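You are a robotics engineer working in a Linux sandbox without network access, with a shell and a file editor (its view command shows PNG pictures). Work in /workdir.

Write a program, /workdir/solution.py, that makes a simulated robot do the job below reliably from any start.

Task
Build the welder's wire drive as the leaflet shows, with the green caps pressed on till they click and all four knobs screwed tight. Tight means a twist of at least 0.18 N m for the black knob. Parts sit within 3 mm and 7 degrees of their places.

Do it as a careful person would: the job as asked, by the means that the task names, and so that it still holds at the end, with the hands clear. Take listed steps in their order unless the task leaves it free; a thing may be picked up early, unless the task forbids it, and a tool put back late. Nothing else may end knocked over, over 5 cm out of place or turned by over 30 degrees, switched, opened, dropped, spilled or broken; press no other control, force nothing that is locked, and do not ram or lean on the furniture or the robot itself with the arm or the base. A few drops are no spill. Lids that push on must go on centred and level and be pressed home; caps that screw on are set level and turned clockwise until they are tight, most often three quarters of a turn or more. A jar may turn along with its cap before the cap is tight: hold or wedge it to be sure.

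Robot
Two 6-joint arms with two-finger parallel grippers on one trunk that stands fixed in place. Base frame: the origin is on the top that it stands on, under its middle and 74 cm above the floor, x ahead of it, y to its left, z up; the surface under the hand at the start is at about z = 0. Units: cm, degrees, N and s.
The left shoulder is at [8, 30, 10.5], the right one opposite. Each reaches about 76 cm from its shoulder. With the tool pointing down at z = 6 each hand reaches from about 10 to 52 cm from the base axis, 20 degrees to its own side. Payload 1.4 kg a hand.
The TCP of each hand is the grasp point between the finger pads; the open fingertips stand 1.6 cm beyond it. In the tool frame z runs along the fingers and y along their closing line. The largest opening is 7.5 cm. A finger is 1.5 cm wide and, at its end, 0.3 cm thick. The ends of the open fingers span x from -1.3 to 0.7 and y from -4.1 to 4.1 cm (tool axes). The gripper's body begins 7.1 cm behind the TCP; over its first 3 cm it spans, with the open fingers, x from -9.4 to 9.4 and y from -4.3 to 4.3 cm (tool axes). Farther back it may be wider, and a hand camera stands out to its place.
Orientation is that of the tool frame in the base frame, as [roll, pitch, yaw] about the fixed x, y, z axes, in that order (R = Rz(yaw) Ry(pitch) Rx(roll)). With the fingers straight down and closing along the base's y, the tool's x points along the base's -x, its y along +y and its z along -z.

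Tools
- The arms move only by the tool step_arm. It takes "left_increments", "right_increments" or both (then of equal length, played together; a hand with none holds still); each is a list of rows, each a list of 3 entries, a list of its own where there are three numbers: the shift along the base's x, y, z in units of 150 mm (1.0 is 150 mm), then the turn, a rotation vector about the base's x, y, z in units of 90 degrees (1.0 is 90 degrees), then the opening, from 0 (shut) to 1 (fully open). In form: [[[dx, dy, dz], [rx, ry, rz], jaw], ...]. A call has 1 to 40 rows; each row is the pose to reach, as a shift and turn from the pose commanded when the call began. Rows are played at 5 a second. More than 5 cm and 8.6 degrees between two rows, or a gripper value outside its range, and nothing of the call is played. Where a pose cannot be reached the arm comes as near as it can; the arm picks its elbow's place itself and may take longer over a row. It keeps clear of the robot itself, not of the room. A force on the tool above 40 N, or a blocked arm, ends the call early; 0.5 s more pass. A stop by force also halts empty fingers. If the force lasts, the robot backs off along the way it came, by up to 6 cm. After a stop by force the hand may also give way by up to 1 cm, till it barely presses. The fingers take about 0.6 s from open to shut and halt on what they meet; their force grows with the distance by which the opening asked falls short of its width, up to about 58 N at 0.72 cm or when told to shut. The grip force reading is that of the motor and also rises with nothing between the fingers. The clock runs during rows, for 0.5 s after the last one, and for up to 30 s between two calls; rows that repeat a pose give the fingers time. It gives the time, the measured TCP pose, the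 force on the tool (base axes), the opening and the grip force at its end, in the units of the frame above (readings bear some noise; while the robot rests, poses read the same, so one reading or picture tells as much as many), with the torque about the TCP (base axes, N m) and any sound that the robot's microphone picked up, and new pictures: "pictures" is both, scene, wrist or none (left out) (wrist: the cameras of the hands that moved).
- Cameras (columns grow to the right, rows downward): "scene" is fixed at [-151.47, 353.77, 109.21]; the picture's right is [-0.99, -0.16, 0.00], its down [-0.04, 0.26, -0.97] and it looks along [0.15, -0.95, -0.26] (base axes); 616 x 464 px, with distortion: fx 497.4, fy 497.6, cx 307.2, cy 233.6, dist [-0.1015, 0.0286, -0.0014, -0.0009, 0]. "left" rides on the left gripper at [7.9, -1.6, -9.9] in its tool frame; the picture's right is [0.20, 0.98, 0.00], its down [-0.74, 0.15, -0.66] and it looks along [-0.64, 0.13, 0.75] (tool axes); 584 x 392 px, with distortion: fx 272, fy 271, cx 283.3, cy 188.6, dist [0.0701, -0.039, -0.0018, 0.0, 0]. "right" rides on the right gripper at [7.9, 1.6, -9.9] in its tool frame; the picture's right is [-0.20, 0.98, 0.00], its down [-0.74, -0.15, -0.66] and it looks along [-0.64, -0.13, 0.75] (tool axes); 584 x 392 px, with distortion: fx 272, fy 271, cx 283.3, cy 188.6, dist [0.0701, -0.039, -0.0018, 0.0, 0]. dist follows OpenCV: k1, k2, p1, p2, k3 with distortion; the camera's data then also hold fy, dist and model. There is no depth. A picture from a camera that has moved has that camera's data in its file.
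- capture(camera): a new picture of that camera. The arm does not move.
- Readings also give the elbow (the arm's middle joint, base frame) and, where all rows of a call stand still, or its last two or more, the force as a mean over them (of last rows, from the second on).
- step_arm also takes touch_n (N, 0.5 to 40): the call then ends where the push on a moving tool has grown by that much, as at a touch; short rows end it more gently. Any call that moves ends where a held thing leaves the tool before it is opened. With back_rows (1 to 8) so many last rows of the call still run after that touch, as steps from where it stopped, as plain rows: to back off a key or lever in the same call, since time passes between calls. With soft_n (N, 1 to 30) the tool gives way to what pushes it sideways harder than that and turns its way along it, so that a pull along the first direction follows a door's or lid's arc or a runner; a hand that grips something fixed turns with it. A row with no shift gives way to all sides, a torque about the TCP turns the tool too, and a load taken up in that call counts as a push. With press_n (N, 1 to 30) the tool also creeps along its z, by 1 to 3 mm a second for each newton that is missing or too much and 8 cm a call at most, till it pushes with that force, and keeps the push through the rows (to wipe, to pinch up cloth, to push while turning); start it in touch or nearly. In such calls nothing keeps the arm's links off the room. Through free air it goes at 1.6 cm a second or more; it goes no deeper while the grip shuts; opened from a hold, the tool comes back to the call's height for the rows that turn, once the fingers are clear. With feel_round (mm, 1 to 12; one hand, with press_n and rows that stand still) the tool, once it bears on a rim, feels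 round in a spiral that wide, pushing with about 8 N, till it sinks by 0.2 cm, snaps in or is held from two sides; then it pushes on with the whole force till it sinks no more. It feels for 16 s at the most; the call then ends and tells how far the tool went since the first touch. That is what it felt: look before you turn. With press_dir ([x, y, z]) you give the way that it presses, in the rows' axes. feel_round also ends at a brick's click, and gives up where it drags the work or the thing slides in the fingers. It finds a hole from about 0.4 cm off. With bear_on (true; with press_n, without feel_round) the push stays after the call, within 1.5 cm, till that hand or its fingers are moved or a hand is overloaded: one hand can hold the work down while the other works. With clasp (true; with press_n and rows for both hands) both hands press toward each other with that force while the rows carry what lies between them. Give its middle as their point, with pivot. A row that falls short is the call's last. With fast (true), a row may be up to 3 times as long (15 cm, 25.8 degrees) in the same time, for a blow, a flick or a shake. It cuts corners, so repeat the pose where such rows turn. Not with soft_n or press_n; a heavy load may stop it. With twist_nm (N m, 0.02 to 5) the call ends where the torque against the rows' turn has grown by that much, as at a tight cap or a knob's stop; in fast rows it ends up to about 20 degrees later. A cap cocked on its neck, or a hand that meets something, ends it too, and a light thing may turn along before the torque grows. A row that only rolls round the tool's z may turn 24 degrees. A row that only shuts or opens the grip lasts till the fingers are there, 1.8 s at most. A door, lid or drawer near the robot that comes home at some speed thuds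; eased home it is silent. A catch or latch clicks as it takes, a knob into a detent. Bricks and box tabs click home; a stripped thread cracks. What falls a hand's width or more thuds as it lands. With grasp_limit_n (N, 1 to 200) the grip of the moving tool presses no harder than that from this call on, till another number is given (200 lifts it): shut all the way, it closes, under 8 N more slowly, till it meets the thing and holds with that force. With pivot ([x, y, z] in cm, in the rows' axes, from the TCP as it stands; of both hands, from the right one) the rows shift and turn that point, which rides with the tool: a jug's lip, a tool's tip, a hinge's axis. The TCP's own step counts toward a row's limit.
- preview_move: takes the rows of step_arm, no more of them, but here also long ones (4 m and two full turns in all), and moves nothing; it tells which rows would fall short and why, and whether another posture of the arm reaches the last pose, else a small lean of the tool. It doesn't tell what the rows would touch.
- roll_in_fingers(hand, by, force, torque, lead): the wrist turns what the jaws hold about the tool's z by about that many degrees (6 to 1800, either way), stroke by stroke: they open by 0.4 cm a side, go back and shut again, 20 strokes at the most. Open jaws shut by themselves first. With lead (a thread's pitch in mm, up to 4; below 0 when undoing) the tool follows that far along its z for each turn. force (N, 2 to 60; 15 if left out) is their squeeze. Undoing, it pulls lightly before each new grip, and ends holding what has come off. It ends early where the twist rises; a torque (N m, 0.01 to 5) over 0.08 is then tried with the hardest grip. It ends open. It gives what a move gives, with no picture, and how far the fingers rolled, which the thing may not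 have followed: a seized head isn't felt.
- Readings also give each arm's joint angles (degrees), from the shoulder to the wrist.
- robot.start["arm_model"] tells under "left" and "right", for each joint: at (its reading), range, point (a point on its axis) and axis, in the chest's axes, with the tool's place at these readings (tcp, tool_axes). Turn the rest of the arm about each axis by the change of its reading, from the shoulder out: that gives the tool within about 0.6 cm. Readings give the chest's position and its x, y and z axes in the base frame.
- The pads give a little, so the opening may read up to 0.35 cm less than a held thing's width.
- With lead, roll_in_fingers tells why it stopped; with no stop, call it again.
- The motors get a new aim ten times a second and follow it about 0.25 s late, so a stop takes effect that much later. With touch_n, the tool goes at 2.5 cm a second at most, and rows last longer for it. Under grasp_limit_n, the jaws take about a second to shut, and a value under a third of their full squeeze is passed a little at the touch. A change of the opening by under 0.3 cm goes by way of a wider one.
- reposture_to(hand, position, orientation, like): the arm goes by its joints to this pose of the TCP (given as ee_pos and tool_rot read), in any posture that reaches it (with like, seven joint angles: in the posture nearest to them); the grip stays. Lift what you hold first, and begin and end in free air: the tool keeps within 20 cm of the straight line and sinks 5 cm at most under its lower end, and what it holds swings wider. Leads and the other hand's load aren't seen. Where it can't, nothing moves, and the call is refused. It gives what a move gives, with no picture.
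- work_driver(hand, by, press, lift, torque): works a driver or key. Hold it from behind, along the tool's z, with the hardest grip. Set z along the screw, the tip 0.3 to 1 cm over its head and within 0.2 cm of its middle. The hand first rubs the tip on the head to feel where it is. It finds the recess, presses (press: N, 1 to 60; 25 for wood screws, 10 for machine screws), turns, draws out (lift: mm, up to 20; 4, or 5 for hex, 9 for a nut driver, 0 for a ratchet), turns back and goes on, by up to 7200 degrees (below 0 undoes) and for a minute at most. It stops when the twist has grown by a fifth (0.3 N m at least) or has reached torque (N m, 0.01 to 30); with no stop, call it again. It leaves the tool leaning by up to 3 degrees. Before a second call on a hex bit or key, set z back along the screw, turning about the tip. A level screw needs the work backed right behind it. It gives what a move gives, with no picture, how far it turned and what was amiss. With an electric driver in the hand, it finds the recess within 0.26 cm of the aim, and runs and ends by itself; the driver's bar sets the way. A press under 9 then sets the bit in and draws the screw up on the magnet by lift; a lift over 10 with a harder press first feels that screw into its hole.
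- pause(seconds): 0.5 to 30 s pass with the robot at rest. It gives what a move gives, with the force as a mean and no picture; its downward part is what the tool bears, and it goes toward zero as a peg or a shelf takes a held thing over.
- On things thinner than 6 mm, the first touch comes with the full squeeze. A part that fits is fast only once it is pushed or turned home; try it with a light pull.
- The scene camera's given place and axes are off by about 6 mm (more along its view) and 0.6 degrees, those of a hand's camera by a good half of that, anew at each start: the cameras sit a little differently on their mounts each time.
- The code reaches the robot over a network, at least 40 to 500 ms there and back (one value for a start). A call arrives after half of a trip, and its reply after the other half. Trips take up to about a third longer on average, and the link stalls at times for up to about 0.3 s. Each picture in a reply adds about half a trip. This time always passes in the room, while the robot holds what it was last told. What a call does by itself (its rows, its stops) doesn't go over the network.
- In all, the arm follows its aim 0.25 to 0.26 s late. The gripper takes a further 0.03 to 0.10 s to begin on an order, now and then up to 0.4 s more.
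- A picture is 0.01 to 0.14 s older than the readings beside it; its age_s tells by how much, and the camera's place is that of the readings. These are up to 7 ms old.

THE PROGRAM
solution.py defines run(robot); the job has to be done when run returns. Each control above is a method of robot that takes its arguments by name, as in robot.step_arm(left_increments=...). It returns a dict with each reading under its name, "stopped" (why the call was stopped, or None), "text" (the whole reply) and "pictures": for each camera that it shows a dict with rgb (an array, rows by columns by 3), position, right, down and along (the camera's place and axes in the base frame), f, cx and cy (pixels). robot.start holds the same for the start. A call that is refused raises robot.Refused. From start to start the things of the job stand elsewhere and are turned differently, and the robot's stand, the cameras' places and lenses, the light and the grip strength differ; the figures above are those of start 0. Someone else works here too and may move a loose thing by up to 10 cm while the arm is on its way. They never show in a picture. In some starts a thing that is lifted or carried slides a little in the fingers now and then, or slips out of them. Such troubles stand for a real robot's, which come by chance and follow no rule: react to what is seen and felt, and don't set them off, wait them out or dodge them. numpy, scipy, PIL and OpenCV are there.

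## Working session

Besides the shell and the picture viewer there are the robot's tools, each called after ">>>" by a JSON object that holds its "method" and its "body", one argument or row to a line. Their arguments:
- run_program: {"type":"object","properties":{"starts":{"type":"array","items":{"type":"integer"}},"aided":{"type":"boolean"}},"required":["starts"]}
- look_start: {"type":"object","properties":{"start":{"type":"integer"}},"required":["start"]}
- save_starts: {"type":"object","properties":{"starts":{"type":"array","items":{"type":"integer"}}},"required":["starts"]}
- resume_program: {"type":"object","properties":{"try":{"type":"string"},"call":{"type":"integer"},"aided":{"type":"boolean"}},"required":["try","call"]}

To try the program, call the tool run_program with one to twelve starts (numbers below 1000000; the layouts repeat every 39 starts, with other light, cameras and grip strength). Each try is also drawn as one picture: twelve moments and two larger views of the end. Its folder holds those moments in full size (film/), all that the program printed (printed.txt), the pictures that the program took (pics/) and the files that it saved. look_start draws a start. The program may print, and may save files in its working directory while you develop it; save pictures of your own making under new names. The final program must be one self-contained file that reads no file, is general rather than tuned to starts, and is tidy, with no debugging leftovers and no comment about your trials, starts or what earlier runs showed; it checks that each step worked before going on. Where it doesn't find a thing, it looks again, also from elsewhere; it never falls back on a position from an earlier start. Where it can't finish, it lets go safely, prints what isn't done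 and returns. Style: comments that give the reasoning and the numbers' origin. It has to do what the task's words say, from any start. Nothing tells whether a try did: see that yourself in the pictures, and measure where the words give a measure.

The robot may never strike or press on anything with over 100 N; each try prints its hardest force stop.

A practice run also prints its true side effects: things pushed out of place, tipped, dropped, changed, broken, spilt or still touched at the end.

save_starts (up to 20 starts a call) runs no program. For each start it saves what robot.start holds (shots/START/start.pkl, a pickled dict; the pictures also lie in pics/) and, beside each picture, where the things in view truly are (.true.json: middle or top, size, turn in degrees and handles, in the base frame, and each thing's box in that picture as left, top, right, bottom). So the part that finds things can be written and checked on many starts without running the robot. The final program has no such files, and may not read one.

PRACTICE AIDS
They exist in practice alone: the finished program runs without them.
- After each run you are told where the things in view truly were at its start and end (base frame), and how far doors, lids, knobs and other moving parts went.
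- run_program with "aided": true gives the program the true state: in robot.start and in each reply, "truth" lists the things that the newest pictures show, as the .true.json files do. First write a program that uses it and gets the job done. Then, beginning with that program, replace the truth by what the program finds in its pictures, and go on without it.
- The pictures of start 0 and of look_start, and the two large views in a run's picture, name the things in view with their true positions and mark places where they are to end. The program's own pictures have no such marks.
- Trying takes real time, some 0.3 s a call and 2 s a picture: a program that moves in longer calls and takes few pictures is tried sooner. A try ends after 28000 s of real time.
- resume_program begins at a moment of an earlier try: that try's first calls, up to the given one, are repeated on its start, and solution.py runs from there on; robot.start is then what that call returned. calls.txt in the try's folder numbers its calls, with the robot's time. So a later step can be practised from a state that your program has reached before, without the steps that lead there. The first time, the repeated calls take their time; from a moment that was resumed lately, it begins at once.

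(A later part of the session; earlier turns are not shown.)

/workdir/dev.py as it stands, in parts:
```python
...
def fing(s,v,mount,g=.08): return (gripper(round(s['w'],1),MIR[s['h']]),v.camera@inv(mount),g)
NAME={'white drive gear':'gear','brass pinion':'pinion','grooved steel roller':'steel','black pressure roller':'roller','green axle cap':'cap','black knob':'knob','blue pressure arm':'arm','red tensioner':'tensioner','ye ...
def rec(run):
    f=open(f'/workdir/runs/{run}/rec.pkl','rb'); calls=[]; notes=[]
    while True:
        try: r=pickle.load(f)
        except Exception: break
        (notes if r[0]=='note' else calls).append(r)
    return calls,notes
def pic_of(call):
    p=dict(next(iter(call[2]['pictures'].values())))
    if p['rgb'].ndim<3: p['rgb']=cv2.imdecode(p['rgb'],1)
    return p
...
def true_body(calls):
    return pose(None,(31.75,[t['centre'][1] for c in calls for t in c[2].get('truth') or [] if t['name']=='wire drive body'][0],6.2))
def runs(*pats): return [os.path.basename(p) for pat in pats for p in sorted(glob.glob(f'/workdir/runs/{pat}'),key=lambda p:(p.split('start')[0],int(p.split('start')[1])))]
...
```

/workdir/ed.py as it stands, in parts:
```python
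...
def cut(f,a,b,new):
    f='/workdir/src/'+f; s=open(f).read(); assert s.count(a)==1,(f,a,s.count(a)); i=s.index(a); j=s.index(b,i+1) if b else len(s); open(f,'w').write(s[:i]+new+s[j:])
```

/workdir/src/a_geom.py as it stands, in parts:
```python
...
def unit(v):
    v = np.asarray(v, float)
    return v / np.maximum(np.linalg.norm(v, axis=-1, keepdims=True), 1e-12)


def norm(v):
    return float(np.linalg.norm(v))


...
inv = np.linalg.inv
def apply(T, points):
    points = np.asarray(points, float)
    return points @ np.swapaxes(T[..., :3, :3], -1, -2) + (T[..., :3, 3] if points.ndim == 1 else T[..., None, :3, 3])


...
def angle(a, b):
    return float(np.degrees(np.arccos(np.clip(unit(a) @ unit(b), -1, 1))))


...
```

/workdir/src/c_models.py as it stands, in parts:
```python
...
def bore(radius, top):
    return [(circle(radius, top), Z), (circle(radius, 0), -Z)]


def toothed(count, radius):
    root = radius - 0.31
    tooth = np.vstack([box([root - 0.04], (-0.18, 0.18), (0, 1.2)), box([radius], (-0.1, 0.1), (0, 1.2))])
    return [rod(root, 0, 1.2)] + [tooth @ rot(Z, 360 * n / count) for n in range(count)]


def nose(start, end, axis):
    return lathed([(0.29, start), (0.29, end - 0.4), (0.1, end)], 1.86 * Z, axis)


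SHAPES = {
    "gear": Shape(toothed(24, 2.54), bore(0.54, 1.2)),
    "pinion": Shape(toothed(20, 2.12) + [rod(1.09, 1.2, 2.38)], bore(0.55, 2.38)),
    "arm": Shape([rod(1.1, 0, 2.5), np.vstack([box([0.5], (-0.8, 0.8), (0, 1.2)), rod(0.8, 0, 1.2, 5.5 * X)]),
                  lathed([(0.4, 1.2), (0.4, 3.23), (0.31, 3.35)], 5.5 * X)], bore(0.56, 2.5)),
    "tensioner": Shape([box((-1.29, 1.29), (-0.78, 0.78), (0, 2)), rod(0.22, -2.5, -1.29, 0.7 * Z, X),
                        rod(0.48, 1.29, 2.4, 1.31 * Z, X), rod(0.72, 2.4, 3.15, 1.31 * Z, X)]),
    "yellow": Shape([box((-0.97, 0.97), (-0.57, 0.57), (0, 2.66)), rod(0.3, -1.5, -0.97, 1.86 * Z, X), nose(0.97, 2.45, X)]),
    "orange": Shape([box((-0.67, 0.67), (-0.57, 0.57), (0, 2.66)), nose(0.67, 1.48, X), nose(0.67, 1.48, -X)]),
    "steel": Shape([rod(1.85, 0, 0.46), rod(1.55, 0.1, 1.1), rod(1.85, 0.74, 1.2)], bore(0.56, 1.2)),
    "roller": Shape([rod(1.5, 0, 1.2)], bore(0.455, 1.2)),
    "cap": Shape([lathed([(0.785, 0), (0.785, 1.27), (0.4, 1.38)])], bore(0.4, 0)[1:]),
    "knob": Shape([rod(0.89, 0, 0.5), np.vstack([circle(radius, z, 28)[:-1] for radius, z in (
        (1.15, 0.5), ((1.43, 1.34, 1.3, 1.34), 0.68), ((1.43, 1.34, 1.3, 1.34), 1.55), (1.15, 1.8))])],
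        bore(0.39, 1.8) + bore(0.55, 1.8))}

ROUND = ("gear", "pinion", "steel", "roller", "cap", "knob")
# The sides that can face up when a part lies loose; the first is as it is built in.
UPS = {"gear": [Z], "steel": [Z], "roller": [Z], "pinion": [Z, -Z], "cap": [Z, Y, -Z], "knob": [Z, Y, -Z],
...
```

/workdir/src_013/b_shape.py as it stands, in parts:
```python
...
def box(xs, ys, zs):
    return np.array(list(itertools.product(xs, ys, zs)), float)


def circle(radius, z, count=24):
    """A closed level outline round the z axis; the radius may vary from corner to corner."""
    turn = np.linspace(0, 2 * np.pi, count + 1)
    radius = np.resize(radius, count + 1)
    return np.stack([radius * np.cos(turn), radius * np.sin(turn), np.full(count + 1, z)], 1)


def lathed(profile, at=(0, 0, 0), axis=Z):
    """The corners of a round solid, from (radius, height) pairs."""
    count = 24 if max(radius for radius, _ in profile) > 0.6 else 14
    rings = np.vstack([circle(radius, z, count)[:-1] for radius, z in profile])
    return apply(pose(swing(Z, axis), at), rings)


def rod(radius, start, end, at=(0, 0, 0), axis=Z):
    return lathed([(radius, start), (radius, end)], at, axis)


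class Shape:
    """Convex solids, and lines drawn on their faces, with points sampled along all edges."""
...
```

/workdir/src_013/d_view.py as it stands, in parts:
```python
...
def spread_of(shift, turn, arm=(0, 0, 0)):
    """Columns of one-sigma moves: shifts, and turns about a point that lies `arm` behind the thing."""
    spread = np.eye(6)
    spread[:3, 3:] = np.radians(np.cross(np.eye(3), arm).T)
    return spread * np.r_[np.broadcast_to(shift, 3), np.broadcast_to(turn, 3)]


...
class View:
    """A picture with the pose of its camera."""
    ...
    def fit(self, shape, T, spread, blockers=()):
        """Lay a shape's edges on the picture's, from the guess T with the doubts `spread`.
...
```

```bash
cd /workdir && cat src/k_seats.py src/l_fitter.py src/m_run.py
```

```text
# ----------------------------------------------------------------------------
# The leaflet: each part's seat on the body, in the order of its steps.
# ----------------------------------------------------------------------------
class Seat:
    """Where a part belongs: its pose on the body, or on the part of the seat `on`.

    `entry` is how far above that pose the part first meets its post or frame.
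    """

    def __init__(self, kind, at, entry, turn=0.0, on=None):
        self.kind, self.T, self.entry, self.on = kind, pose(rot(Z, turn), at), entry, on
        self.part, self.done = None, False

    def pose(self, body):
        return (self.on.part.T if self.on else body) @ self.T


def leaflet():
    sides = [(side, np.array([1, side, 1])) for side in (1, -1)]
    # The stops leave an arm 2 degrees of play each way. Set back a little, it leaves room for its roller.
    arms = [Seat("arm", PIVOT_POST * flip, POST_TOP, (ARM_HEADING + 1) * side) for side, flip in sides]
    pin, pin_top = 5.5 * X, SHAPES["arm"].corners[:, 2].max()
    return [Seat("pinion", PINION_POST, PINION_POST_TOP),
            *(Seat("gear", DRIVE_POST * flip, POST_TOP) for _, flip in sides),
            *arms,
            *(Seat("tensioner", TENSIONER_FRAME * flip, 0.46) for _, flip in sides),
            *(Seat("yellow", OUTER_FRAME * flip, 0.72, -90 * side) for side, flip in sides),
            Seat("orange", MIDDLE_FRAME, 0.72, 90),
            *(Seat("steel", DRIVE_POST * flip + 1.2 * Z, POST_TOP - 1.2) for _, flip in sides),
            *(Seat("roller", pin + 1.2 * Z, pin_top - 1.2, on=arm) for arm in arms),
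            *(Seat("cap", pin + 2.4 * Z, pin_top - 2.4, on=arm) for arm in arms),
            *(Seat("knob", post * flip + THREAD_START * Z, POST_TOP - THREAD_START) for post in (DRIVE_POST, PIVOT_POST) for _, flip in sides)]


# ----------------------------------------------------------------------------
# Handling the parts.
# ----------------------------------------------------------------------------
LIFT = 1.2  # a part waits this far above its post or frame
GRIP = 40  # N; at this the pads slip on a knob at about 0.4 N m, which spares its thread
KNOB_OPENING = 3.7


class Fitter(Scout):
    def route(self, part, seat):
        return Route(self.bench, self.arms, part, seat.pose(self.bench.body), seat.entry + LIFT)

    @contextlib.contextmanager
    def attempt(self, tool):
        """If the work inside goes wrong, later plans shy away from this tool pose."""
        try:
            yield
        except Trouble:
            self.bench.mishaps.append(tool)
            raise

    def approach(self, part, seat, route):
        """Bring a hand over a part and look, until the part lies as the plan took it to. Gives the route and the grasp."""
        bench = self.bench
        for _ in range(4):
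            if route.cost == np.inf:
                raise Trouble(f"there is no way to take the {part.kind}")
            arm, before, planned = route.arm, part.T, part.T @ route.hold
            with self.attempt(planned):
                self.travel(arm, arm.calibration.inverse(backed(planned, HOVER)), route.opening)
                view = arm.look()
                if part.on_body:
                    match = bench.measure(arm, view, part)
                    part.T = match.T if match.support > 0.3 else before
                else:
                    bench.notice(arm, view, anew=part)
                if part.T is before or part.kind != seat.kind:
                    raise Trouble(f"the {seat.kind} is not where it was")
            grasp = min(part.T @ likenesses(part.kind) @ route.hold, key=lambda tool: gap(tool, planned)[1])
            log('approach', part.kind, part.middle, part.rest, arm.name, f'cost {route.cost:.1f} lean {angle(grasp[:3, 2], -Z):.0f} score {part.score:.1f}', np.array(gap(grasp, planned)), route.stop is not None, true_error(self, part))
            if np.less(gap(grasp, planned), (0.9, 10)).all():
                return route, grasp
            route = self.route(part, seat)
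        raise Trouble(f"the {part.kind} looks different each time")

    def pick(self, part, route, grasp):
        arm = route.arm
        reached = arm.reach(backed(grasp, 1.8), 0.25) and arm.slide(grasp) and gap(arm.tool, grasp)[0] < 0.7 and arm.reach(grasp, 0.12, 2)
        log('  at grasp', apply(inv(grasp), arm.tool[:3, 3]))
        if reached:
            arm.grip(0, grasp_limit_n=GRIP)
        if not reached or not -0.7 < arm.width - route.width < 0.3:
            arm.grip(route.opening)
            arm.slide(backed(grasp, HOVER))
            raise Trouble(f"the fingers missed the {part.kind}")
        arm.held, arm.hold = part, inv(part.T) @ grasp
        self.bench.loose.remove(part)
        arm.slide(shifted(grasp, max(PLATE_HEIGHT + POST_TOP + 0.6 - part.T[2, 3], 1.5) * Z) if part.on_body
                  else shifted(backed(grasp, HOVER - 1.5), 1.5 * Z))
        self.measure_hold(arm, arm.look(), 0.25)

    def measure_hold(self, arm, view, doubt):
        """Fit the part in the fingers. The pads leave it free to shift along them and to turn about the closing line."""
        part, T = arm.held, inv(arm.hold)
        view, matches = view.seen_from(arm.mount), []
        for slid in doubt, 0.5:
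            spin = np.r_[0, 0, 0, 30 * slid * T[:3, 2] * (part.kind in ROUND)]
            spread = np.c_[spread_of((slid, 0.04, slid), (1.5, 30 * slid, 1.5)), spin]
            matches.append(view.fit(part.shape, T, spread, [arm.fingers(view)]))
        match = matches[matches[1].support > matches[0].support + 0.07]
        log('  hold', f'w {arm.width:.2f} sup {matches[0].support:.2f} {matches[1].support:.2f}', apply(match.T, part.shape.middle) - apply(T, part.shape.middle), rotvec(match.T @ inv(T)))
        SPY.note('hold', dict(n=SPY.n, kind=part.kind, T0=T, T=match.T, mount=arm.mount, w=arm.width, h=arm.name, sup=match.support))
        if match.support < 0.2 or arm.width < 0.5:
            raise Trouble(f"the {part.kind} is not in the fingers as it should be")
        arm.hold, part.T = inv(match.T), arm.tool @ match.T

    def let_go(self, arm, away, extra=0.8):
        part, tool = arm.held, arm.tool
        part.T, arm.held = tool @ inv(arm.hold), None
        self.bench.loose.append(part)
        arm.slide(tool)  # or the hand would spring to its command as it opens
        arm.grip(arm.width + extra)
        for _ in range(3):
            if arm.slide(shifted(tool, away), 0.8) and gap(arm.tool, shifted(tool, away))[0] < 0.8:
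                break
        arm.follow([arm.raised(arm.aim, 2)])

    def set_down(self, arm, drop):
        """Set the held part down on the table, with the tool at about this pose."""
        with self.attempt(drop):
            self.travel(arm, arm.calibration.inverse(shifted(drop, 3 * Z)))
        with contextlib.suppress(Trouble):
            self.measure_hold(arm, arm.look(), 0.15)
        corners = apply(drop @ inv(arm.hold), arm.held.shape.corners)
        drop = shifted(drop, (self.bench.floor.height(corners.mean(0)) - corners[:, 2].min()) * Z)
        arm.reach(shifted(drop, Z), 0.3)
        arm.slide(shifted(drop, -0.3 * Z), 0.4, touching=True)
        log('  set down', (arm.tool @ inv(arm.hold))[:3, 3], arm.tool[:3, 3] - drop[:3, 3], arm.reading('wrist_force'))
        self.let_go(arm, -3 * drop[:3, 2], 1.5)

    def put_away(self, arm):
        """Get a part that cannot be put in as it is held back onto the table."""
        part = arm.held
        poses, numbers = places(self.bench, [arm], part)
        options = [stance(self.bench, arm, part, T, arm.hold, arm.width, 3) for T in poses]
        for n in np.argsort([option[0] + HOP * bool(number) for option, number in zip(options, numbers)])[:4]:
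            if arm.held and options[n][0] < np.inf:
                with contextlib.suppress(Trouble):
                    self.set_down(arm, options[n][1])

    def sight(self, arm, seat):
        """Take a picture over the body. Gives the view and the seat's pose as this arm has to aim for it."""
        bench, view = self.bench, arm.look()
        load = []
        if arm.held:
            self.measure_hold(arm, view, 0.15)
            load = [(arm.held.shape, arm.held.T, 0.1)]
        blockers = [arm.fingers(view)] + [(part.shape, part.T, 0.1) for part in bench.built + bench.loose if part.on_body] + load
        match = view.fit(BODY, bench.body, spread_of(0.2, 0.5, bench.body[:3, 3] - view.eye), blockers)
        log('  body', f'sup {match.support:.2f}', seat.pose(match.T)[:3, 3] - seat.pose(bench.body)[:3, 3], rotvec(match.T @ inv(bench.body)))
        if match.support < 0.25:
            raise Trouble("the body does not show as it should")
        self.learn(arm, view, match)
        if arm.held:
            arm.held.T = view.camera @ inv(arm.hold @ arm.mount)
            log('  part', apply(inv(seat.pose(bench.body)), arm.held.T[:3, 3]), f'tilt {angle(arm.held.T[:3, 2], Z):.1f}', true_error(self, arm.held))
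        if seat.on:
            carrier = seat.on.part
            spread = spread_of((0.02, 0.02, 0.01), (0.1, 0.1, 1.5), carrier.middle - carrier.T[:3, 3])
            others = [thing for thing in bench.blockers(arm, view, carrier)]
            found = view.fit(carrier.shape, carrier.T, spread, others + load)
            log('  carrier', f'sup {found.support:.2f} len {found.length:.0f}', apply(inv(seat.on.pose(bench.body)) @ found.T, 5.5 * X) - 5.5 * X)
            carrier.T = found.T
        SPY.note('sight', dict(n=SPY.n, camera=view.camera, mount=arm.mount, w=arm.width, h=arm.name, body=bench.body, seat=(seat.kind, seat.pose(bench.body)), held=arm.held and arm.held.T, built=[(p.kind, p.T) for p in bench.built]))
        return view, arm.tool @ arm.mount @ inv(view.camera) @ seat.pose(bench.body)

    def lower(self, arm, tool, seat):
        """Lower the held part until the tool has this pose. Where it bears on a rim before that, feel for the way in."""
        def height():
            return arm.tool[2, 3] - tool[2, 3]

        arm.reach(shifted(tool, (seat.entry + 0.4) * Z), 0.07)
        log('  above', arm.tool[:3, 3] - tool[:3, 3])
        # Once on its pin, a pressure roller is drawn back, or it might come to sit on the steel roller's rim.
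        wanted, feels, aside = height(), 0, 0.35 * self.bench.body[:3, 0] * (seat.kind == "roller")
        while wanted > 0:
            if aside.any() and height() < seat.entry - 0.4:
                arm.shift(aside)
                aside = 0 * aside
            step = 1.2 if wanted > 1.0 else wanted + 0.4
            arm.shift(-step * Z)
            wanted -= step
            log('  down', f'{wanted:.2f}', arm.tool[:3, 3] - tool[:3, 3], arm.reading('wrist_force'))
            if height() > max(wanted + 0.55, 0.28):
                feels += 1
                if feels > 3 or not arm.feel(20 if seat.kind == "cap" else 8):
                    return False
                log('  felt', arm.tool[:3, 3] - tool[:3, 3], arm.reading('wrist_force'), rotvec(arm.tool @ inv(tool)))
                wanted = max(height(), 0.01)
                arm.slide(pose(tool[:3, :3], arm.tool[:3, 3]), touching=True)
        return True

    def press_home(self, arm, clicks):
        """Push until a click is heard. The arm gives way by a cm for each 6 N, so this ends at 30 N."""
        start = arm.calibration.forward(arm.aim)
        for _ in range(5):
            if self.link.clicks > clicks or not arm.shift(-Z):
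                break
        arm.slide(start, touching=True)
        return self.link.clicks > clicks

    def fit_in(self, arm, seat):
        """Take the held part to its seat, put it in, and look whether it sits right."""
        bench, part, clicks = self.bench, arm.held, self.link.clicks
        lift = seat.entry + LIFT
        cost, tool, _ = stance(bench, arm, part, shifted(seat.pose(bench.body), 0.3 * Z), arm.hold, arm.width, lift - 0.4, fussy=True)
        if cost == np.inf:
            raise Trouble(f"the {part.kind} cannot be put in as it is held")
        log('fit_in', f'cost {cost:.1f} lean {angle(tool[:3, 2], -Z):.0f}', arm.calibration.inverse(tool).round())
        with self.attempt(tool):
            self.travel(arm, arm.calibration.inverse(shifted(tool, (lift - 0.3) * Z)))
            for _ in range(3):
                tool = nearest(part.kind, self.sight(arm, seat)[1], arm.tool @ inv(arm.hold)) @ arm.hold
                if self.lower(arm, tool, seat) and (seat.kind != "cap" or self.press_home(arm, clicks)):
                    self.sight(arm, seat)
                    if seat.kind == "cap" or gap(part.T, seat.pose(bench.body))[0] < 0.45:
                        break
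                arm.shift(2 * Z, 1)
                arm.reach(shifted(tool, lift * Z), 0.3)
            else:
                raise Trouble(f"the {part.kind} does not go in")
            self.let_go(arm, min(lift, 2.5) * Z)
            self.check(arm, part, seat)
        bench.loose.remove(part)
        bench.built.append(part)
        seat.part, seat.done = part, seat.kind != "knob"

    def check(self, arm, part, seat):
        """Look whether a part sits in its seat. Across the line of sight a picture tells that to a millimetre."""
        view, _ = self.sight(arm, seat)
        goal = part.T = nearest(part.kind, seat.pose(self.bench.body), part.T)
        match = self.bench.measure(arm, view, part, shift=0.15, turn=5)
        off = norm(np.cross(apply(match.T, part.shape.middle) - part.middle, unit(part.middle - view.eye)))
        turn = gap(match.T, nearest(part.kind, goal, match.T))[1]
        log('  RESULT', part.kind, f'sup {match.support:.2f} off {off:.2f} turn {turn:.1f}', true_error(self, part))
        if match.support < 0.2 or off > 0.25 or turn > 7:
            part.T = match.T
            raise Trouble(f"the {part.kind} does not sit right")

    def tighten(self, seat):
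        """Screw a knob down, stroke by stroke, until it stands a twist of about 0.3 N m."""
        def lag():
            """How far the hand's roll trails its command: 0.7 degrees for friction, and 1 more for each 0.13 N m."""
            return rotvec(arm.model.forward(arm.joints) @ inv(arm.model.forward(arm.aim)))[2]

        def stands_twist():
            for n in range(1, 7):
                arm.slide(turned(tools[0], rot(Z, -3.5 * n), tools[0][:3, 3]), touching=True)
                log('    twist', f'{lag():.1f}', arm.reading('torque')[2], arm.reading('finger_force'))
                if lag() > 3.0 or lag() < 1.2:
                    break
            return lag() > 3.0

        arm, tools = stroke(self.bench, self.arms, seat.part, KNOB_OPENING)
        log('tighten', arm.name, 8 * len(tools), f'lean {angle(tools[0][:3, 2], -Z):.0f}')
        self.travel(arm, arm.raised(arm.calibration.inverse(tools[0]), 2.8), KNOB_OPENING)
        self.sight(arm, seat)
        # A command 0.5 cm too low pushes with 3 N, so that the thread bites.
        back, forth = arm.calibration.inverse(tools), arm.calibration.inverse(shifted(tools, -0.5 * Z))
        arm.follow([back[0]])
        arm.reach(tools[0])
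        turns, stiff, tight = 0, False, False
        while turns < 10 and not tight:  # the thread has about six turns
            arm.grip(0, grasp_limit_n=GRIP if turns < 7.5 else 1.5 * GRIP)
            if abs(arm.width - 2.6) > 0.4:
                break
            tight = stiff and stands_twist()
            if not tight:
                begin = np.argmin(abs(back[:, 5] - arm.aim[5]))
                stiff = not arm.play(forth[begin:], touching=True, twist_nm=0.3) or lag() > 1.4
            end = np.argmin(abs(back[:, 5] - arm.joints[5]))
            turns += end / 45
            log('   stroke', f'{turns:.2f} lag {lag():.1f}', arm.tool[:3, 3] - tools[end][:3, 3], arm.reading('wrist_force'), arm.reading('torque')[2])
            arm.slide(arm.tool)
            arm.grip(KNOB_OPENING)
            if not tight:
                arm.play(back[end::-1])
        arm.follow([arm.raised(arm.aim, 4)], KNOB_OPENING)
        if not tight:
            raise Trouble("the knob does not get tight")
        seat.T[2, 3] = THREAD_END
        self.check(arm, seat.part, seat)
        seat.done = True


# ----------------------------------------------------------------------------
# The job.
# ----------------------------------------------------------------------------
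class Job(Fitter):
    def __init__(self, robot):
        super().__init__(robot)
        self.seats = leaflet()

    def fetchable(self, kind):
        """The loose parts of a kind, searched for if none is known. One that lies on the body has to come off first."""
        for n in range(40):
            parts = [part for part in self.bench.loose if part.kind == kind]
            if parts:
                return [part for part in parts if part.on_body] or parts
            log('search', kind)
            self.search(kind, (18, 30) if n % 2 else (24, 40))
        return []

    def advance(self, parts, seats):
        """Bring one of these parts to one of these seats, or a stop nearer to it."""
        options = [(self.route(part, seat), part, seat) for part in parts for seat in seats]
        route, part, seat = min(options, key=lambda option: option[0].cost + HOP * option[1].failures)
        try:
            if route.cost == np.inf:
                around = part.middle + np.vstack([circle(radius, 0) for radius in (0, 4, 8)])
                self.look_at(around, np.ones(len(around)), (18, 34))
            route, grasp = self.approach(part, seat, route)
            with self.attempt(grasp):
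                self.pick(part, route, grasp)
        except Trouble:
            part.failures += 1
            if part.failures % 3 == 0:  # it may never have been there; if it is, a search finds it again
                self.bench.lose(part)
            raise
        if route.stop is None:
            self.fit_in(route.arm, seat)
        else:
            self.set_down(route.arm, route.drop)

    def empty_hands(self):
        for arm in self.arms:
            if arm.held:
                arm.grip(0)
                if arm.width > 0.5:
                    self.put_away(arm)
                else:
                    arm.held.T = arm.tool @ inv(arm.hold)
                    log('LOST', arm.held.kind, arm.held.middle)
                    self.bench.lose(arm.held)
                    arm.held = None

    def do_step(self, seats):
        """Fill the seats of one of the leaflet's steps, which are all of a kind."""
        for _ in range(12 * len(seats)):
            open_seats = [seat for seat in seats if not seat.done]
            if not open_seats:
                return
            save_state(self)
            unscrewed = [seat for seat in open_seats if seat.part]
            parts = [] if unscrewed else self.fetchable(seats[0].kind)
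            if not unscrewed and not parts:
                raise Trouble(f"no {seats[0].kind} can be found")
            try:
                if unscrewed:
                    self.tighten(unscrewed[0])
                else:
                    self.advance(parts, open_seats)
            except Trouble as trouble:
                log('TROUBLE', trouble)
                self.empty_hands()
        if not all(seat.done for seat in seats):
            raise Trouble(f"too much went wrong with a {seats[0].kind}")

    def build(self):
        if self.bench.body is None:
            self.get_bearings()
        log('SURVEY', [a.name for a in self.arms], self.missing(), len(self.bench.loose), SPY.npic)
        for _, seats in itertools.groupby(self.seats, key=lambda seat: seat.kind):
            self.do_step(list(seats))

    def withdraw(self):
        self.empty_hands()
        for arm in self.bench.arms:
            self.travel(arm, PARK)
```

```bash
cd /workdir && cat src/x_dev.py src/x_full.py mk.sh ed.py dev.py t22.py t28.py t30.py; ls runs; df -h . | tail -1; free -m
```

```text
import pickle, time, os, traceback
NAME={'white drive gear':'gear','brass pinion':'pinion','grooved steel roller':'steel','black pressure roller':'roller','green axle cap':'cap','black knob':'knob','blue pressure arm':'arm','red tensioner':'tensioner','yellow wire guide':'yellow','orange middle guide':'orange'}
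np.set_printoptions(precision=2,suppress=True,linewidth=200)
cv2.setNumThreads(1)
class Spy:
    """records calls, pictures and truth"""
    def __init__(s,robot):
        s.r=robot; s.start=robot.start; s.Refused=robot.Refused; s.f=open('rec.pkl','wb'); s.txt=open('log.txt','w',buffering=1); s.n=0; s.last=robot.start; s.truth=robot.start.get('truth'); s.npic=0
        pickle.dump(('start',{},robot.start),s.f)
    def __getattr__(s,name):
        def call(**kw):
            o=getattr(s.r,name)(**kw); s.n+=1; s.truth=o.get('truth') or s.truth
            for t in o.get('truth') or []:
                if t['name']=='wire drive body': s.by=t['centre'][1]
            if name!='capture': s.last=o
            else: s.npic+=1
            c=dict(o); c['pictures']={h:{**p,'rgb':cv2.imencode('.png',p['rgb'],[cv2.IMWRITE_PNG_COMPRESSION,1])[1]} for h,p in (o.get('pictures') or {}).items()}
            pickle.dump((name,kw,c),s.f); s.f.flush()
            extra=[l for l in o['text'].split('\n') if not l.startswith(('left_','right_','time','chest','left joints','right joints','stops so far','stopped in row'))]
            if name!='capture' and (extra or o['stopped']): log('   >>',o['stopped'],'|',' | '.join(extra))
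            return o
        return call
    def pace(s):
        s.t0=s.__dict__.get('t0',time.time())
        if s.last['time']-s.r.start['time']>LIMIT or open('log.txt').read().count('TROUBLE')>TROUBLES: raise RuntimeError('dev limit')
    def note(s,tag,data): pickle.dump(('note',tag,data),s.f)
def log(*a): print(f"{SPY.n} {SPY.last['time']:.0f}s c{time.process_time():.0f}",*a,file=SPY.txt)
def spy(robot):
    global SPY
    SPY=Spy(robot); old=Bench.notice
    def notice(self,arm,view,*a,**k):
        r=old(self,arm,view,*a,**k)
        SPY.note('notice',dict(n=SPY.n,h=arm.name,camera=view.camera,mount=arm.mount,w=arm.width,body=self.body,stands=[x.calibration.stand for x in self.arms],loose=[(p.kind,p.T,p.distance,p.score) for p in self.loose],built=[(p.kind,p.T) for p in self.built]))
        return r
    Bench.notice=notice
    return SPY
def save_map(bench,name='map.png'):
    f=bench.floor; im=np.zeros((*f.bare.shape,3),'uint8'); im[f.bare]=(70,110,70); im[f.board>0]=(80,140,180); im[f.blocked>0]=(90,90,90); im[f.tall>0]=(60,60,140); im[f.beyond>0]=(30,30,60)
    for sh,T in bench.things(): im[cells_round(apply(T,sh.corners))]=(255,255,255)
    cv2.imwrite(name,im[70:][::-1,::-1])
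def true_error(s,part):
    """true minus believed middle in body frame"""
    tr=SPY.truth or []
    c=[t for t in tr if NAME.get(t['name'])==part.kind]
    if not c or 'by' not in SPY.__dict__: return ''
    m=apply(pose(None,(31.75,SPY.by,6.2))@inv(s.bench.body),part.middle); t=min(c,key=lambda t:norm(t['centre']-m))
    return f"TRUE {t['centre']-m} tilt {t['tilt']} yaw {t['yaw']}" if norm(t['centre']-m)<4 else ''
def save_state(s):
    b=s.bench; parts=b.loose+b.built; SPY.pace()
    d=dict(body=b.body,floor=b.floor.__dict__,parts=[p.__dict__ for p in parts],nloose=len(b.loose),seats=[(parts.index(x.part) if x.part else None,x.done,x.T) for x in s.seats],used=[a.name for a in s.arms],by=SPY.__dict__.get('by'),mishaps=b.mishaps,n=SPY.n,
           arms=[dict(mount=a.mount,state=a.calibration.state,sightings=a.calibration.sightings,aim=a.aim,opening=a.opening) for a in b.arms],start={k:v for k,v in SPY.first.items()})
    d['start']['pictures']={h:d['start']['pictures'][h] for h in ('left','right')}
    import gzip; pickle.dump(d,gzip.open(f"state_{SPY.last['time']:.1f}.pkl",'wb',1)); log('STATE',SPY.last['time'])
def restore(s,d):
    b=s.bench; b.body=d['body']; b.floor.__dict__.update(d['floor']); parts=[Part('gear',None) for p in d['parts']]; b.mishaps=d['mishaps']
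    for p,x in zip(parts,d['parts']): p.__dict__.update(x)
    b.loose,b.built=parts[:d['nloose']],parts[d['nloose']:]
    for x,(n,done,T) in zip(s.seats,d['seats']): x.part,x.done,x.T=None if n is None else parts[n],done,T
    for a,x in zip(b.arms,d['arms']): a.mount,a.aim,a.opening=x['mount'],x['aim'],x['opening']; a.calibration.sightings=x['sightings']; a.calibration.adopt(x['state'])
    s.arms=[a for n in d['used'] for a in b.arms if a.name==n]
def make(robot,cls):
    """a new job, or one restored from the saved state that fits the resumed moment"""
    import glob,gzip
    r=spy(robot); SPY.first=robot.start
    if robot.start['time']<1: return cls(r)
    now=robot.start; F=glob.glob(f"../*_{os.getcwd().split('_')[-1]}/state_*.pkl"); d=pickle.load(gzip.open(min(F,key=lambda f:(round(abs(float(f.split('_')[-1][:-4])+.05-now['time']),1),-os.path.getmtime(f))))); r.start=SPY.first=d['start']; s=cls(r); s.link.reply=now; SPY.note('first',d['start'])
    if d['by'] is not None: SPY.by=d['by']
    restore(s,d); return s
LIMIT,TROUBLES=2300,12
def run(robot):
    s=make(robot,Job)
    try: s.build(); print('ALL DONE')
    except Exception as e: log(traceback.format_exc()); print('EXC',e)
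    save_map(s.bench); log('END',sum(x.done for x in s.seats)); s.withdraw()
#!/bin/sh
cd /workdir; (printf "import os\nos.environ['OMP_NUM_THREADS']=os.environ['OPENBLAS_NUM_THREADS']='1'\n"; cat src/[a-w]_*.py src/x_dev.py "$@") > solution.py
def sub(f,a,b):
    f='/workdir/src/'+f; s=open(f).read(); assert s.count(a)==1,(f,a,s.count(a)); open(f,'w').write(s.replace(a,b))
def cut(f,a,b,new):
    f='/workdir/src/'+f; s=open(f).read(); assert s.count(a)==1,(f,a,s.count(a)); i=s.index(a); j=s.index(b,i+1) if b else len(s); open(f,'w').write(s[:i]+new+s[j:])
import os
os.environ['OMP_NUM_THREADS']=os.environ['OPENBLAS_NUM_THREADS']='1'
import glob,pickle,time,sys
for _f in sorted(glob.glob('/workdir/src/[a-w]_*.py')): exec(compile(open(_f).read(),_f,'exec'))
from mont import mont
np.set_printoptions(precision=2,suppress=True,linewidth=170)
def campose(p): return pose(Rotation.from_matrix(np.array([p['right'],p['down'],p['along']]).T).as_matrix(),p['position'])
def load(n): return pickle.load(open(f'/workdir/runs/{n}/log.pkl','rb'))
def draw(view,rgb,items,scale=2,box=None,gamma=1.0):
    im=(255*(rgb[:,:,::-1]/255.)**gamma).astype('uint8')
    x0,y0,x1,y1=[int(v) for v in box] if box is not None else (0,0,584,392)
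    im=np.pad(im,((300,300),(300,300),(0,0)))[y0+300:y1+300,x0+300:x1+300]
    im=cv2.resize(im,None,fx=scale,fy=scale,interpolation=cv2.INTER_CUBIC)
    for shape,T,bl,col in items:
        for p in view.outline(shape,T,bl)[1]:
            cv2.circle(im,tuple(np.round(((p-[x0,y0]+.5)*scale-.5)*4).astype(int).tolist()),3 if scale>1.5 else 1,col,-1,cv2.LINE_AA,2)
    return np.ascontiguousarray(im[::-1,::-1])
def tune(make,P,free,obs,iters=6,prior=0.15,verbose=True):
    """obs: groups sharing one pose error: dict(views=[(view,T0,arg,blockers)], about, spread, state)"""
    from scipy.spatial import cKDTree
    P0=dict(P); n=len(free)
    for it in range(iters):
        cache={}
        def shapes(arg):
            if arg not in cache:
                S=make(P,arg); D=[]
                key=lambda S:np.hstack([S.points,0.3*S.sides.sum(0)])
                for k in free:
                    S2=make({**P,k:P[k]+0.002},arg); d,i=cKDTree(key(S2)).query(key(S)); dd=S2.points[i]-S.points
                    t=unit(S.strokes); dd-=t*np.sum(dd*t,1,keepdims=True); dd[np.linalg.norm(dd,axis=1)>0.01]=0; D.append(dd/0.002)
                cache[arg]=S,np.array(D).reshape(n,-1,3) if n else np.zeros((0,len(S.points),3)),cKDTree(S.points)
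            return cache[arg]
        H=np.eye(n)/prior**2; g=np.array([(P0[k]-P[k]) for k in free])/prior**2; back=[]; sup=[]
        blur=max(0.7,o_blur*0.7**it)
        for o in obs:
            m=o['spread'].shape[1]; A=np.zeros((n+m,n+m)); b=np.zeros(n+m); A[n:,n:]=np.eye(m); b[n:]=-o['state']; ch=o['spread']@o['state']
            for v,T0,arg,bl in o['views']:
                S,D,tree=shapes(arg); T=moved(T0,ch,o['about']); pts,px,nr,ln=v.outline(S,T,bl)
                if len(pts)<5: continue
                idx=tree.query(apply(inv(T),pts))[1]
                push=np.stack([np.sum((v.project(pts+.01*a)-px)*nr,1)*100 for a in (X,Y,Z)],1)
                J=np.hstack([np.einsum('kni,ni->nk',D[:,idx],push@T[:3,:3]),np.hstack([push,np.radians(np.cross(pts-o['about']-ch[:3],push))])@o['spread']])
                off,st=v.crossings(px,nr,3*blur+1); sh=st*np.exp(-.5*np.minimum((off/blur)**2,60)); sup.append(sh.max(1)@ln/ln.sum())
                sh*=(ln/5/(0.15+sh.sum(1)))[:,None]/blur**2
                A+=(J.T*sh.sum(1))@J; b+=(sh*off).sum(1)@J
            K=np.linalg.inv(A[n:,n:]); H+=A[:n,:n]-A[:n,n:]@K@A[n:,:n]; g+=b[:n]-A[:n,n:]@K@b[n:]; back.append((K,A[n:,:n],b[n:]))
        d=np.linalg.solve(H,g)
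        for k,x in zip(free,d): P[k]+=x
        for o,(K,B,b) in zip(obs,back): o['state']=o['state']+K@(b-B@d)
    if verbose: print('support',np.mean(sup).round(3),' '.join(f'{k}={P[k]:.3f}({s:.2f})' for k,s in zip(free,np.sqrt(np.diag(np.linalg.inv(H))))))
    return P
o_blur=1.5
MIR={'left':-1,'right':1}
def mount_of(shots,h):
    R=[]
    for s in [s for s in shots if s['h']==h][:6]:
        v=View(s['pic'],inv(s['T'])@campose(s['pic'])); G=gripper(round(s['w'],2),MIR[h]); M=v.fit(G,np.eye(4),spread_of(.3,.2,G.middle-v.eye)); R.append((M.support,inv(M.T)@v.camera))
    return max(R,key=lambda r:r[0])[1],R
def fing(s,v,mount,g=.08): return (gripper(round(s['w'],1),MIR[s['h']]),v.camera@inv(mount),g)
NAME={'white drive gear':'gear','brass pinion':'pinion','grooved steel roller':'steel','black pressure roller':'roller','green axle cap':'cap','black knob':'knob','blue pressure arm':'arm','red tensioner':'tensioner','yellow wire guide':'yellow','orange middle guide':'orange'}
def rec(run):
    f=open(f'/workdir/runs/{run}/rec.pkl','rb'); calls=[]; notes=[]
    while True:
        try: r=pickle.load(f)
        except Exception: break
        (notes if r[0]=='note' else calls).append(r)
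    return calls,notes
def pic_of(call):
    p=dict(next(iter(call[2]['pictures'].values())))
    if p['rgb'].ndim<3: p['rgb']=cv2.imdecode(p['rgb'],1)
    return p
class Fake:
    def __init__(s,start): s.start=start
def true_body(calls):
    return pose(None,(31.75,[t['centre'][1] for c in calls for t in c[2].get('truth') or [] if t['name']=='wire drive body'][0],6.2))
def runs(*pats): return [os.path.basename(p) for pat in pats for p in sorted(glob.glob(f'/workdir/runs/{pat}'),key=lambda p:(p.split('start')[0],int(p.split('start')[1])))]
def crop(v,pic,point,cm,items=(),size=200,text=None):
    c=v.project(point); R=max(int(cm*v.scale(point)),8); c=np.clip(np.round(c),R-290,np.array([584,392])+290-R)
    im=cv2.resize(draw(v,pic['rgb'],items,size/2/R,(*(c-R),*(c+R)),.75),(size,size))
    if text:
        for i,t in enumerate(text.split('\n')): cv2.putText(im,t,(2,12+13*i),0,.42,(0,0,0),3); cv2.putText(im,t,(2,12+13*i),0,.42,(0,255,255),1)
    return im
def job_at(run,n,calls=None):
    """the job as saved last before call n, with that call's readings"""
    import gzip
    calls=calls or rec(run)[0]; t=[c[2]['time'] for c in calls[:n+1] if c[0]!='capture'][-1]
    F=sorted(glob.glob(f'/workdir/runs/{run}/state_*.pkl'),key=lambda f:float(f.split('_')[-1][:-4])); F=[f for f in F if float(f.split('_')[-1][:-4])<=t+.05] or F[:1]
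    d=pickle.load(gzip.open(F[-1])); s=Job(Fake(d['start'])); src=open('/workdir/src/x_dev.py').read(); exec(src[src.index('def restore'):src.index('def make')],globals()); restore(s,d)
    s.link.reply=[c[2] for c in calls[:n+1] if c[0]!='capture'][-1]; return s
def log(*a): pass
"""in-hand error statistics from sight notes"""
from dev import *
import collections
out=[]
for run in runs(*sys.argv[1:]):
    calls,notes=rec(run); TB=true_body(calls); S=collections.defaultdict(list)
    for _,tag,d in notes:
        if tag!='sight' or d['held'] is None: continue
        kind=d['seat'][0]; tr=calls[d['n']][2].get('truth') or []
        bd=[t for t in tr if t['name']=='wire drive body']
        if bd and (abs(bd[0]['yaw']+90)>0.5 or abs(bd[0]['centre'][1]-TB[1,3])>.05 or abs(bd[0]['centre'][0]-33.5)>.05): continue
        W=TB@inv(d['body']); m=apply(W@d['held'],SHAPES[kind].middle); c=[t for t in tr if NAME.get(t['name'])==kind and norm(t['centre']-m)<1.5]
        if not c: continue
        cam=W@d['camera']; ray=unit(m-cam[:3,3]); e=c[0]['centre']-m; side=unit(np.cross(ray,Z)); up=np.cross(side,ray)
        S[kind].append((e@ray,e@side,e@up)); out.append((run,d,c[0],W,pic_of(calls[d['n']])))
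    print(run)
    for k,v in S.items(): v=np.array(v); print(f'  {k:9s} n{len(v):2d} mean',v.mean(0),'depths',v[:,0])
pickle.dump(out,open('held.pkl','wb'))
print(out[0][2])
"""collect close views of parts with their true places: held, seated and at hover"""
from dev import *
out=[]
for run in runs(*sys.argv[1:]):
    calls,notes=rec(run); TB=true_body(calls); gone=False
    for _,tag,d in notes:
        if tag not in('sight','notice'): continue
        tr=calls[d['n']][2].get('truth') or []; bd=[t for t in tr if t['name']=='wire drive body']
        if bd and (abs(bd[0]['yaw']+90)>0.5 or abs(bd[0]['centre'][1]-TB[1,3])>.05 or abs(bd[0]['centre'][0]-33.5)>.05): gone=True
        if gone: break
        W=TB@inv(d['body']); cam=W@d['camera']; tool=cam@inv(d['mount'])
        if tag=='sight': how='held' if d['held'] is not None else 'seat'; kind=d['seat'][0]; T=W@(d['held'] if how=='held' else d['seat'][1])
        else:
            c=[x for x in d['loose'] if norm(apply(W@x[1],SHAPES[x[0]].middle)-apply(tool,5.5*Z))<3.2 and d['w']>1]
            if not c: continue
            how='hover'; kind=c[0][0]; T=W@c[0][1]
        m=apply(T,SHAPES[kind].middle); c=[t for t in tr if NAME.get(t['name'])==kind and norm(t['centre']-m)<1.2]
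        if not c: continue
        p=dict(next(iter(calls[d['n']][2]['pictures'].values())))
        out.append(dict(run=run,n=d['n'],how=how,kind=kind,T=T,cam=cam,tool=tool,mount=d['mount'],w=d['w'],h=d['h'],t=c[0],pic=p,built=[(k,W@B) for k,B in d['built'] if gap(W@B,T)[0]>.3]))
pickle.dump(out,open('close.pkl','wb'))
import collections; print(collections.Counter((o['kind'],o['how']) for o in out))
for k in SHAPES: print(k,[(o['t']['size'],apply(inv(o['T']),np.array(o['t']['centre'])).round(2).tolist()) for o in out if o['kind']==k and o['how']=='seat'][:3],SHAPES[k].middle)
print([(round(heading(o['T'][:3,0])-o['t']['yaw'])%360, round((heading(o['T'][:3,0])-o['t']['yaw'])%(360/7))) for o in out if o['kind']=='knob' and o['how']!='seat'])
for k,n in (('gear',15),('pinion',18)): print([round((heading(o['T'][:3,0])-o['t']['yaw'])%n) for o in out if o['kind']==k and o['how']!='seat'])
from dev import *
import dev
C=pickle.load(open('close.pkl','rb'))
def knob(P,_):
    lob=(P['c'],P['m'],P['f'],P['m'])
    S=Shape([rod(P['neck'],0,.5),np.vstack([circle(r,z)[:-1] for r,z in ((P['top'],P['z0']),(lob,P['z1']),(lob,P['z2']),(P['top'],P['z3']))])],bore(P['ri'],P['zr'])+bore(P['ro'],P['zr']))
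    S.sharp&=abs(S.sides[...,2]).max(0)>.99; return S
def nose2(P,a,e,ax): return lathed([(P['nr'],a),(P['nr'],e-.4),(.1,e)],P['nz']*Z,ax)
M=dict(
 knob=(knob,dict(c=1.44,m=1.34,f=1.28,top=1.22,z0=.5,z1=.65,z2=1.65,z3=1.8,ri=.41,ro=.56,zr=1.8,neck=.87),'c m top z1 z2 z3 ri ro zr'),
 steel=(lambda P,_:Shape([rod(P['R'],P['z0'],P['z1']),rod(1.55,.1,1.1),rod(P['R'],P['z2'],P['z3'])],bore(P['b'],P['z3'])),dict(R=1.85,z0=0.02,z1=.46,z2=.74,z3=1.18,b=.56),'R z0 z1 z2 z3 b'),
 roller=(lambda P,_:Shape([rod(P['R'],P['z0'],P['z3'])],bore(P['b'],P['z3'])),dict(R=1.5,z0=0.02,z3=1.18,b=.455),'R z0 z3 b'),
 cap=(lambda P,_:Shape([lathed([(P['R'],P['z0']),(P['R'],P['z1']),(.4,P['z1']+.11)])]),dict(R=.79,z0=0,z1=1.27),'R z0 z1'),
 gear=(lambda P,_:Shape([s*[1,1,P['h']/1.2]+P['z0']*Z for s in toothed(24,P['R'])],bore(P['b'],P['h']+P['z0'])),dict(R=2.54,b=.54,h=1.2,z0=0),'R b h z0'),
 pinion=(lambda P,_:Shape(toothed(20,P['R'])+[rod(P['r'],1.2,P['h'])],bore(P['b'],P['h'])),dict(R=2.12,r=1.09,h=2.38,b=.55),'R r h b'),
 arm=(lambda P,_:Shape([rod(P['R'],0,P['h']),np.vstack([box([.5],(-P['w'],P['w']),(0,P['t'])),rod(P['w'],0,P['t'],P['L']*X)]),lathed([(P['p'],P['t']),(P['p'],P['ph']-.12),(.31,P['ph'])],P['L']*X)],bore(P['b'],P['h'])),dict(R=1.1,h=2.5,w=.8,t=1.2,L=5.5,p=.4,ph=3.35,b=.56),'R h w t L p ph b'),
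 yellow=(lambda P,_:Shape([box((-P['x'],P['x']),(-P['y'],P['y']),(P['z0'],P['h'])),rod(.3,-P['back'],-P['x'],P['nz']*Z,X),nose2(P,P['x'],P['e'],X)]),dict(x=.97,y=.57,z0=0,h=2.66,back=1.5,e=2.45,nz=1.86,nr=.29),'x y z0 h back e nz nr'),
 orange=(lambda P,_:Shape([box((-P['x'],P['x']),(-P['y'],P['y']),(P['z0'],P['h'])),nose2(P,P['x'],P['e'],X),nose2(P,P['x'],P['e'],-X)]),dict(x=.67,y=.57,z0=0,h=2.66,e=1.48,nz=1.86,nr=.29),'x y z0 h e nz'),
 tensioner=(lambda P,_:Shape([box((-P['x'],P['x']),(-P['y'],P['y']),(P['z0'],P['h'])),rod(.22,-P['a'],-P['x'],.7*Z,X),rod(.48,P['x'],2.4,P['kz']*Z,X),rod(P['kr'],2.4,P['e'],P['kz']*Z,X)]),dict(x=1.29,y=.78,z0=0,h=2,a=2.5,kz=1.31,kr=.72,e=3.15),'x y z0 h a kz kr e'))
MID=dict(knob=(0,0,.9),cap=(0,0,.7),pinion=(0,0,1.2),yellow=(.45,0,1.37),orange=(0,0,1.37),tensioner=(.33,0,1.0))
def true_pose(o,phase=0):
    k=o['kind']; T=o['T']; R=T[:3,:3]
    if o['t']['tilt']<=1 and R[2,2]>.9 or k=='knob' and o['t']['tilt']<5: R=swing(R[:,2],Z)@R
    if k=='knob': R=R@rot(Z,o['t']['yaw']+phase-heading(R[:,0]))
    return pose(R,o['t']['centre']-R@MID.get(k,SHAPES[k].middle))
def view_of(o):
    p=dict(o['pic']); p['rgb']=cv2.imdecode(p['rgb'],1); return View(p,o['cam'])
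def one(a):
    k,phase=a; obs=[]
    for o in C:
        if o['kind']!=k or o['t']['tilt']>5: continue
        v=view_of(o); T=true_pose(o,phase); c=np.array(o['t']['centre']); t=.3+.7*o['t']['tilt']
        sp=spread_of(.04,(t,t,2)) if o['how']!='hover' else spread_of(.2,(t+.3,t+.3,2))
        if o['how']=='hover':
            e=apply(o['T'],SHAPES[k].middle)-c; r=unit(c-v.eye); T=shifted(T,e-r*(e@r))
        obs.append(dict(views=[(v,T,0,[fing(o,v,o['mount'])]+[(SHAPES[b],B,-.05) for b,B in o['built']])],about=c,spread=sp,state=np.zeros(6)))
    print(k,phase,len(obs),end=' '); tune(M[k][0],dict(M[k][1]),M[k][2].split(),obs,8,0.08)
if __name__=='__main__':
    for a in [('knob',30)]+[(k,0) for k in M]: one(a)
002_start1
004_start2
005_start12
005_start2
006_start18
006_start2
007_start12
007_start2
008_start0
008_start18
008_start23
008_start5
008_start7
008_start8
009_start0
009_start6
009_start8
010_start3
011_start0
011_start1
011_start2
011_start23
011_start4
011_start5
011_start6
011_start7
011_start8
011_start9
012_start0
012_start2
013_start4
013_start9
014_start9
015_start2
015_start8
016_start0
016_start19
016_start3
016_start4
017_start4
018_start4
/dev/vda        252G  4.1G   78G   5% /
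               total        used        free      shared  buff/cache   available
Mem:            3984         355        3110          13         751        3629
Swap:              0           0           0
```

```bash
cd /workdir && cp -r src src_016 && python - <<'E'
from ed import *
cut('c_models.py','def nose(start','ROUND = (','''def nose(start, end, axis):
    return lathed([(0.28, start), (0.28, end - 0.4), (0.1, end)], 1.82 * Z, axis)


LOBES = (1.41, 1.32, 1.28, 1.32)  # a knob's radius, six times round
SHAPES = {
    "gear": Shape(toothed(24, 2.54), bore(0.55, 1.2)),
    "pinion": Shape(toothed(20, 2.13) + [rod(1.09, 1.2, 2.37)], bore(0.56, 2.37)),
    "arm": Shape([rod(1.09, 0, 2.39), np.vstack([box([0.5], (-0.8, 0.8), (0, 1.15)), rod(0.8, 0, 1.15, 5.5 * X)]),
                  lathed([(0.4, 1.15), (0.4, 3.18), (0.31, 3.3)], 5.5 * X)], bore(0.57, 2.39)),
    "tensioner": Shape([box((-1.29, 1.29), (-0.78, 0.78), (0, 1.9)), rod(0.22, -2.54, -1.29, 0.72 * Z, X),
                        rod(0.48, 1.29, 2.4, 1.29 * Z, X), rod(0.74, 2.4, 3.12, 1.29 * Z, X)]),
    "yellow": Shape([box((-0.98, 0.98), (-0.59, 0.59), (0.06, 2.66)), rod(0.3, -1.58, -0.98, 1.82 * Z, X), nose(0.98, 2.42, X)]),
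    "orange": Shape([box((-0.67, 0.67), (-0.59, 0.59), (0, 2.69)), nose(0.67, 1.48, X), nose(0.67, 1.48, -X)]),
    "steel": Shape([rod(1.84, 0.06, 0.48), rod(1.55, 0.1, 1.1), rod(1.84, 0.77, 1.18)], bore(0.56, 1.18)),
    "roller": Shape([rod(1.5, 0.05, 1.17)], bore(0.46, 1.17)),
    "cap": Shape([lathed([(0.8, 0.03), (0.8, 1.19), (0.4, 1.3)])], bore(0.4, 0)[1:]),
    "knob": Shape([rod(0.87, 0, 0.5), np.vstack([circle(radius, z)[:-1] for radius, z in (
        (1.21, 0.5), (LOBES, 0.68), (LOBES, 1.55), (1.21, 1.8))])], bore(0.41, 1.8) + bore(0.56, 1.8))}
SHAPES["knob"].sharp &= abs(SHAPES["knob"].sides[..., 2]).max(0) > 0.99  # black lobes show only in outline

''')
E
cat > t31.py <<'E'
"""in-hand fit errors with the present models, replayed from picks"""
from dev import *
import collections
S=collections.defaultdict(list)
def hyp(view,kind,T,fg,shift,turn,side):
    spin=np.r_[0,0,0,7*T[:3,2]*(kind in ROUND)]
    return view.fit(SHAPES[kind],T,np.c_[spread_of((shift,.04,shift),(side,turn,side)),spin],[fg])
for run in runs(*sys.argv[1:]):
    calls,notes=rec(run); TB=true_body(calls); T=None; last=None
    for i,(_,tag,d) in enumerate(notes):
        if tag=='hold':
            if last is None or not np.allclose(last,d['T0']): T=d['T0']; first=True
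            else: first=False
            last=d['T']; v=View(pic_of(calls[d['n']]),d['mount']); fg=fing(d,v,d['mount']); kind=d['kind']
            a=hyp(v,kind,T,fg,.2 if first else .08,.4 if first else .2,.4 if first else .2); b=hyp(v,kind,T,fg,.5,15,1.5)
            slip=b.support>a.support+.1; T=(b if slip else a).T; info=(first,a.support,b.support,slip)
        if tag!='sight' or d['held'] is None: continue
        tr=calls[d['n']][2].get('truth') or []
        bd=[t for t in tr if t['name']=='wire drive body']
        if bd and (abs(bd[0]['yaw']+90)>0.5 or abs(bd[0]['centre'][1]-TB[1,3])>.05 or abs(bd[0]['centre'][0]-33.5)>.05): break
        W=TB@inv(d['body']); H=W@d['camera']@inv(d['mount'])@T; m=apply(H,SHAPES[kind].middle); c=[t for t in tr if NAME.get(t['name'])==kind and norm(t['centre']-m)<1.5]
        if not c: continue
        cam=W@d['camera']; ray=unit(m-cam[:3,3]); e=c[0]['centre']-m; side=unit(np.cross(ray,Z)); up=np.cross(side,ray)
        S[kind].append((e@ray,e@side,e@up,angle(H[:3,2],Z),c[0]['tilt'],*info[1:]))
for k,v in S.items():
    v=np.array(v); print(f'{k:9s} n{len(v):2d} mean',v[:,:3].mean(0),'sd',v[:,:3].std(0),'tilt err',np.abs(v[:,3]-v[:,4]).mean().round(1),np.abs(v[:,3]-v[:,4]).max().round(1),'sup',v[:,5].min().round(2),v[:,5].mean().round(2),'gain',np.sort(v[:,6]-v[:,5])[-4:],int(v[:,7].sum()))
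pickle.dump(dict(S),open('t31.pkl','wb'))
E
time python t31.py '016*' '015*'
```

```text
pinion    n 7 mean [-0.05 -0.   -0.  ] sd [0.03 0.03 0.05] tilt err 0.8 1.6 sup 0.5 0.51 gain [0.   0.   0.01 0.01] 0
gear      n12 mean [ 0.02 -0.   -0.02] sd [0.03 0.03 0.03] tilt err 0.4 1.1 sup 0.47 0.55 gain [0. 0. 0. 0.] 0
arm       n12 mean [-0.09 -0.01 -0.02] sd [0.13 0.04 0.05] tilt err 0.4 1.1 sup 0.39 0.53 gain [0.02 0.02 0.03 0.08] 0
tensioner n15 mean [-0.04 -0.01  0.05] sd [0.06 0.03 0.03] tilt err 0.9 1.7 sup 0.49 0.52 gain [0.02 0.03 0.03 0.04] 0
yellow    n13 mean [-0.01  0.01 -0.04] sd [0.09 0.03 0.04] tilt err 1.0 3.5 sup 0.41 0.47 gain [0.05 0.05 0.09 0.1 ] 1
orange    n 7 mean [-0.06 -0.03 -0.03] sd [0.1  0.04 0.02] tilt err 0.3 0.8 sup 0.34 0.45 gain [0.03 0.03 0.04 0.07] 0
steel     n16 mean [-0.06 -0.02 -0.05] sd [0.26 0.03 0.06] tilt err 1.1 8.0 sup 0.36 0.54 gain [0.02 0.06 0.06 0.09] 0
roller    n14 mean [-0.15  0.01 -0.02] sd [0.07 0.05 0.05] tilt err 1.6 2.7 sup 0.24 0.54 gain [0.04 0.04 0.05 0.1 ] 0
cap       n10 mean [-0.08  0.    0.01] sd [0.03 0.04 0.04] tilt err 1.4 3.4 sup 0.41 0.57 gain [0.04 0.04 0.05 0.07] 0
knob      n15 mean [-0.05 -0.02 -0.01] sd [0.14 0.07 0.04] tilt err 1.4 2.5 sup 0.46 0.57 gain [0.04 0.04 0.05 0.15] 1
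real	0m17.023s
user	0m15.723s
sys	0m0.420s
```

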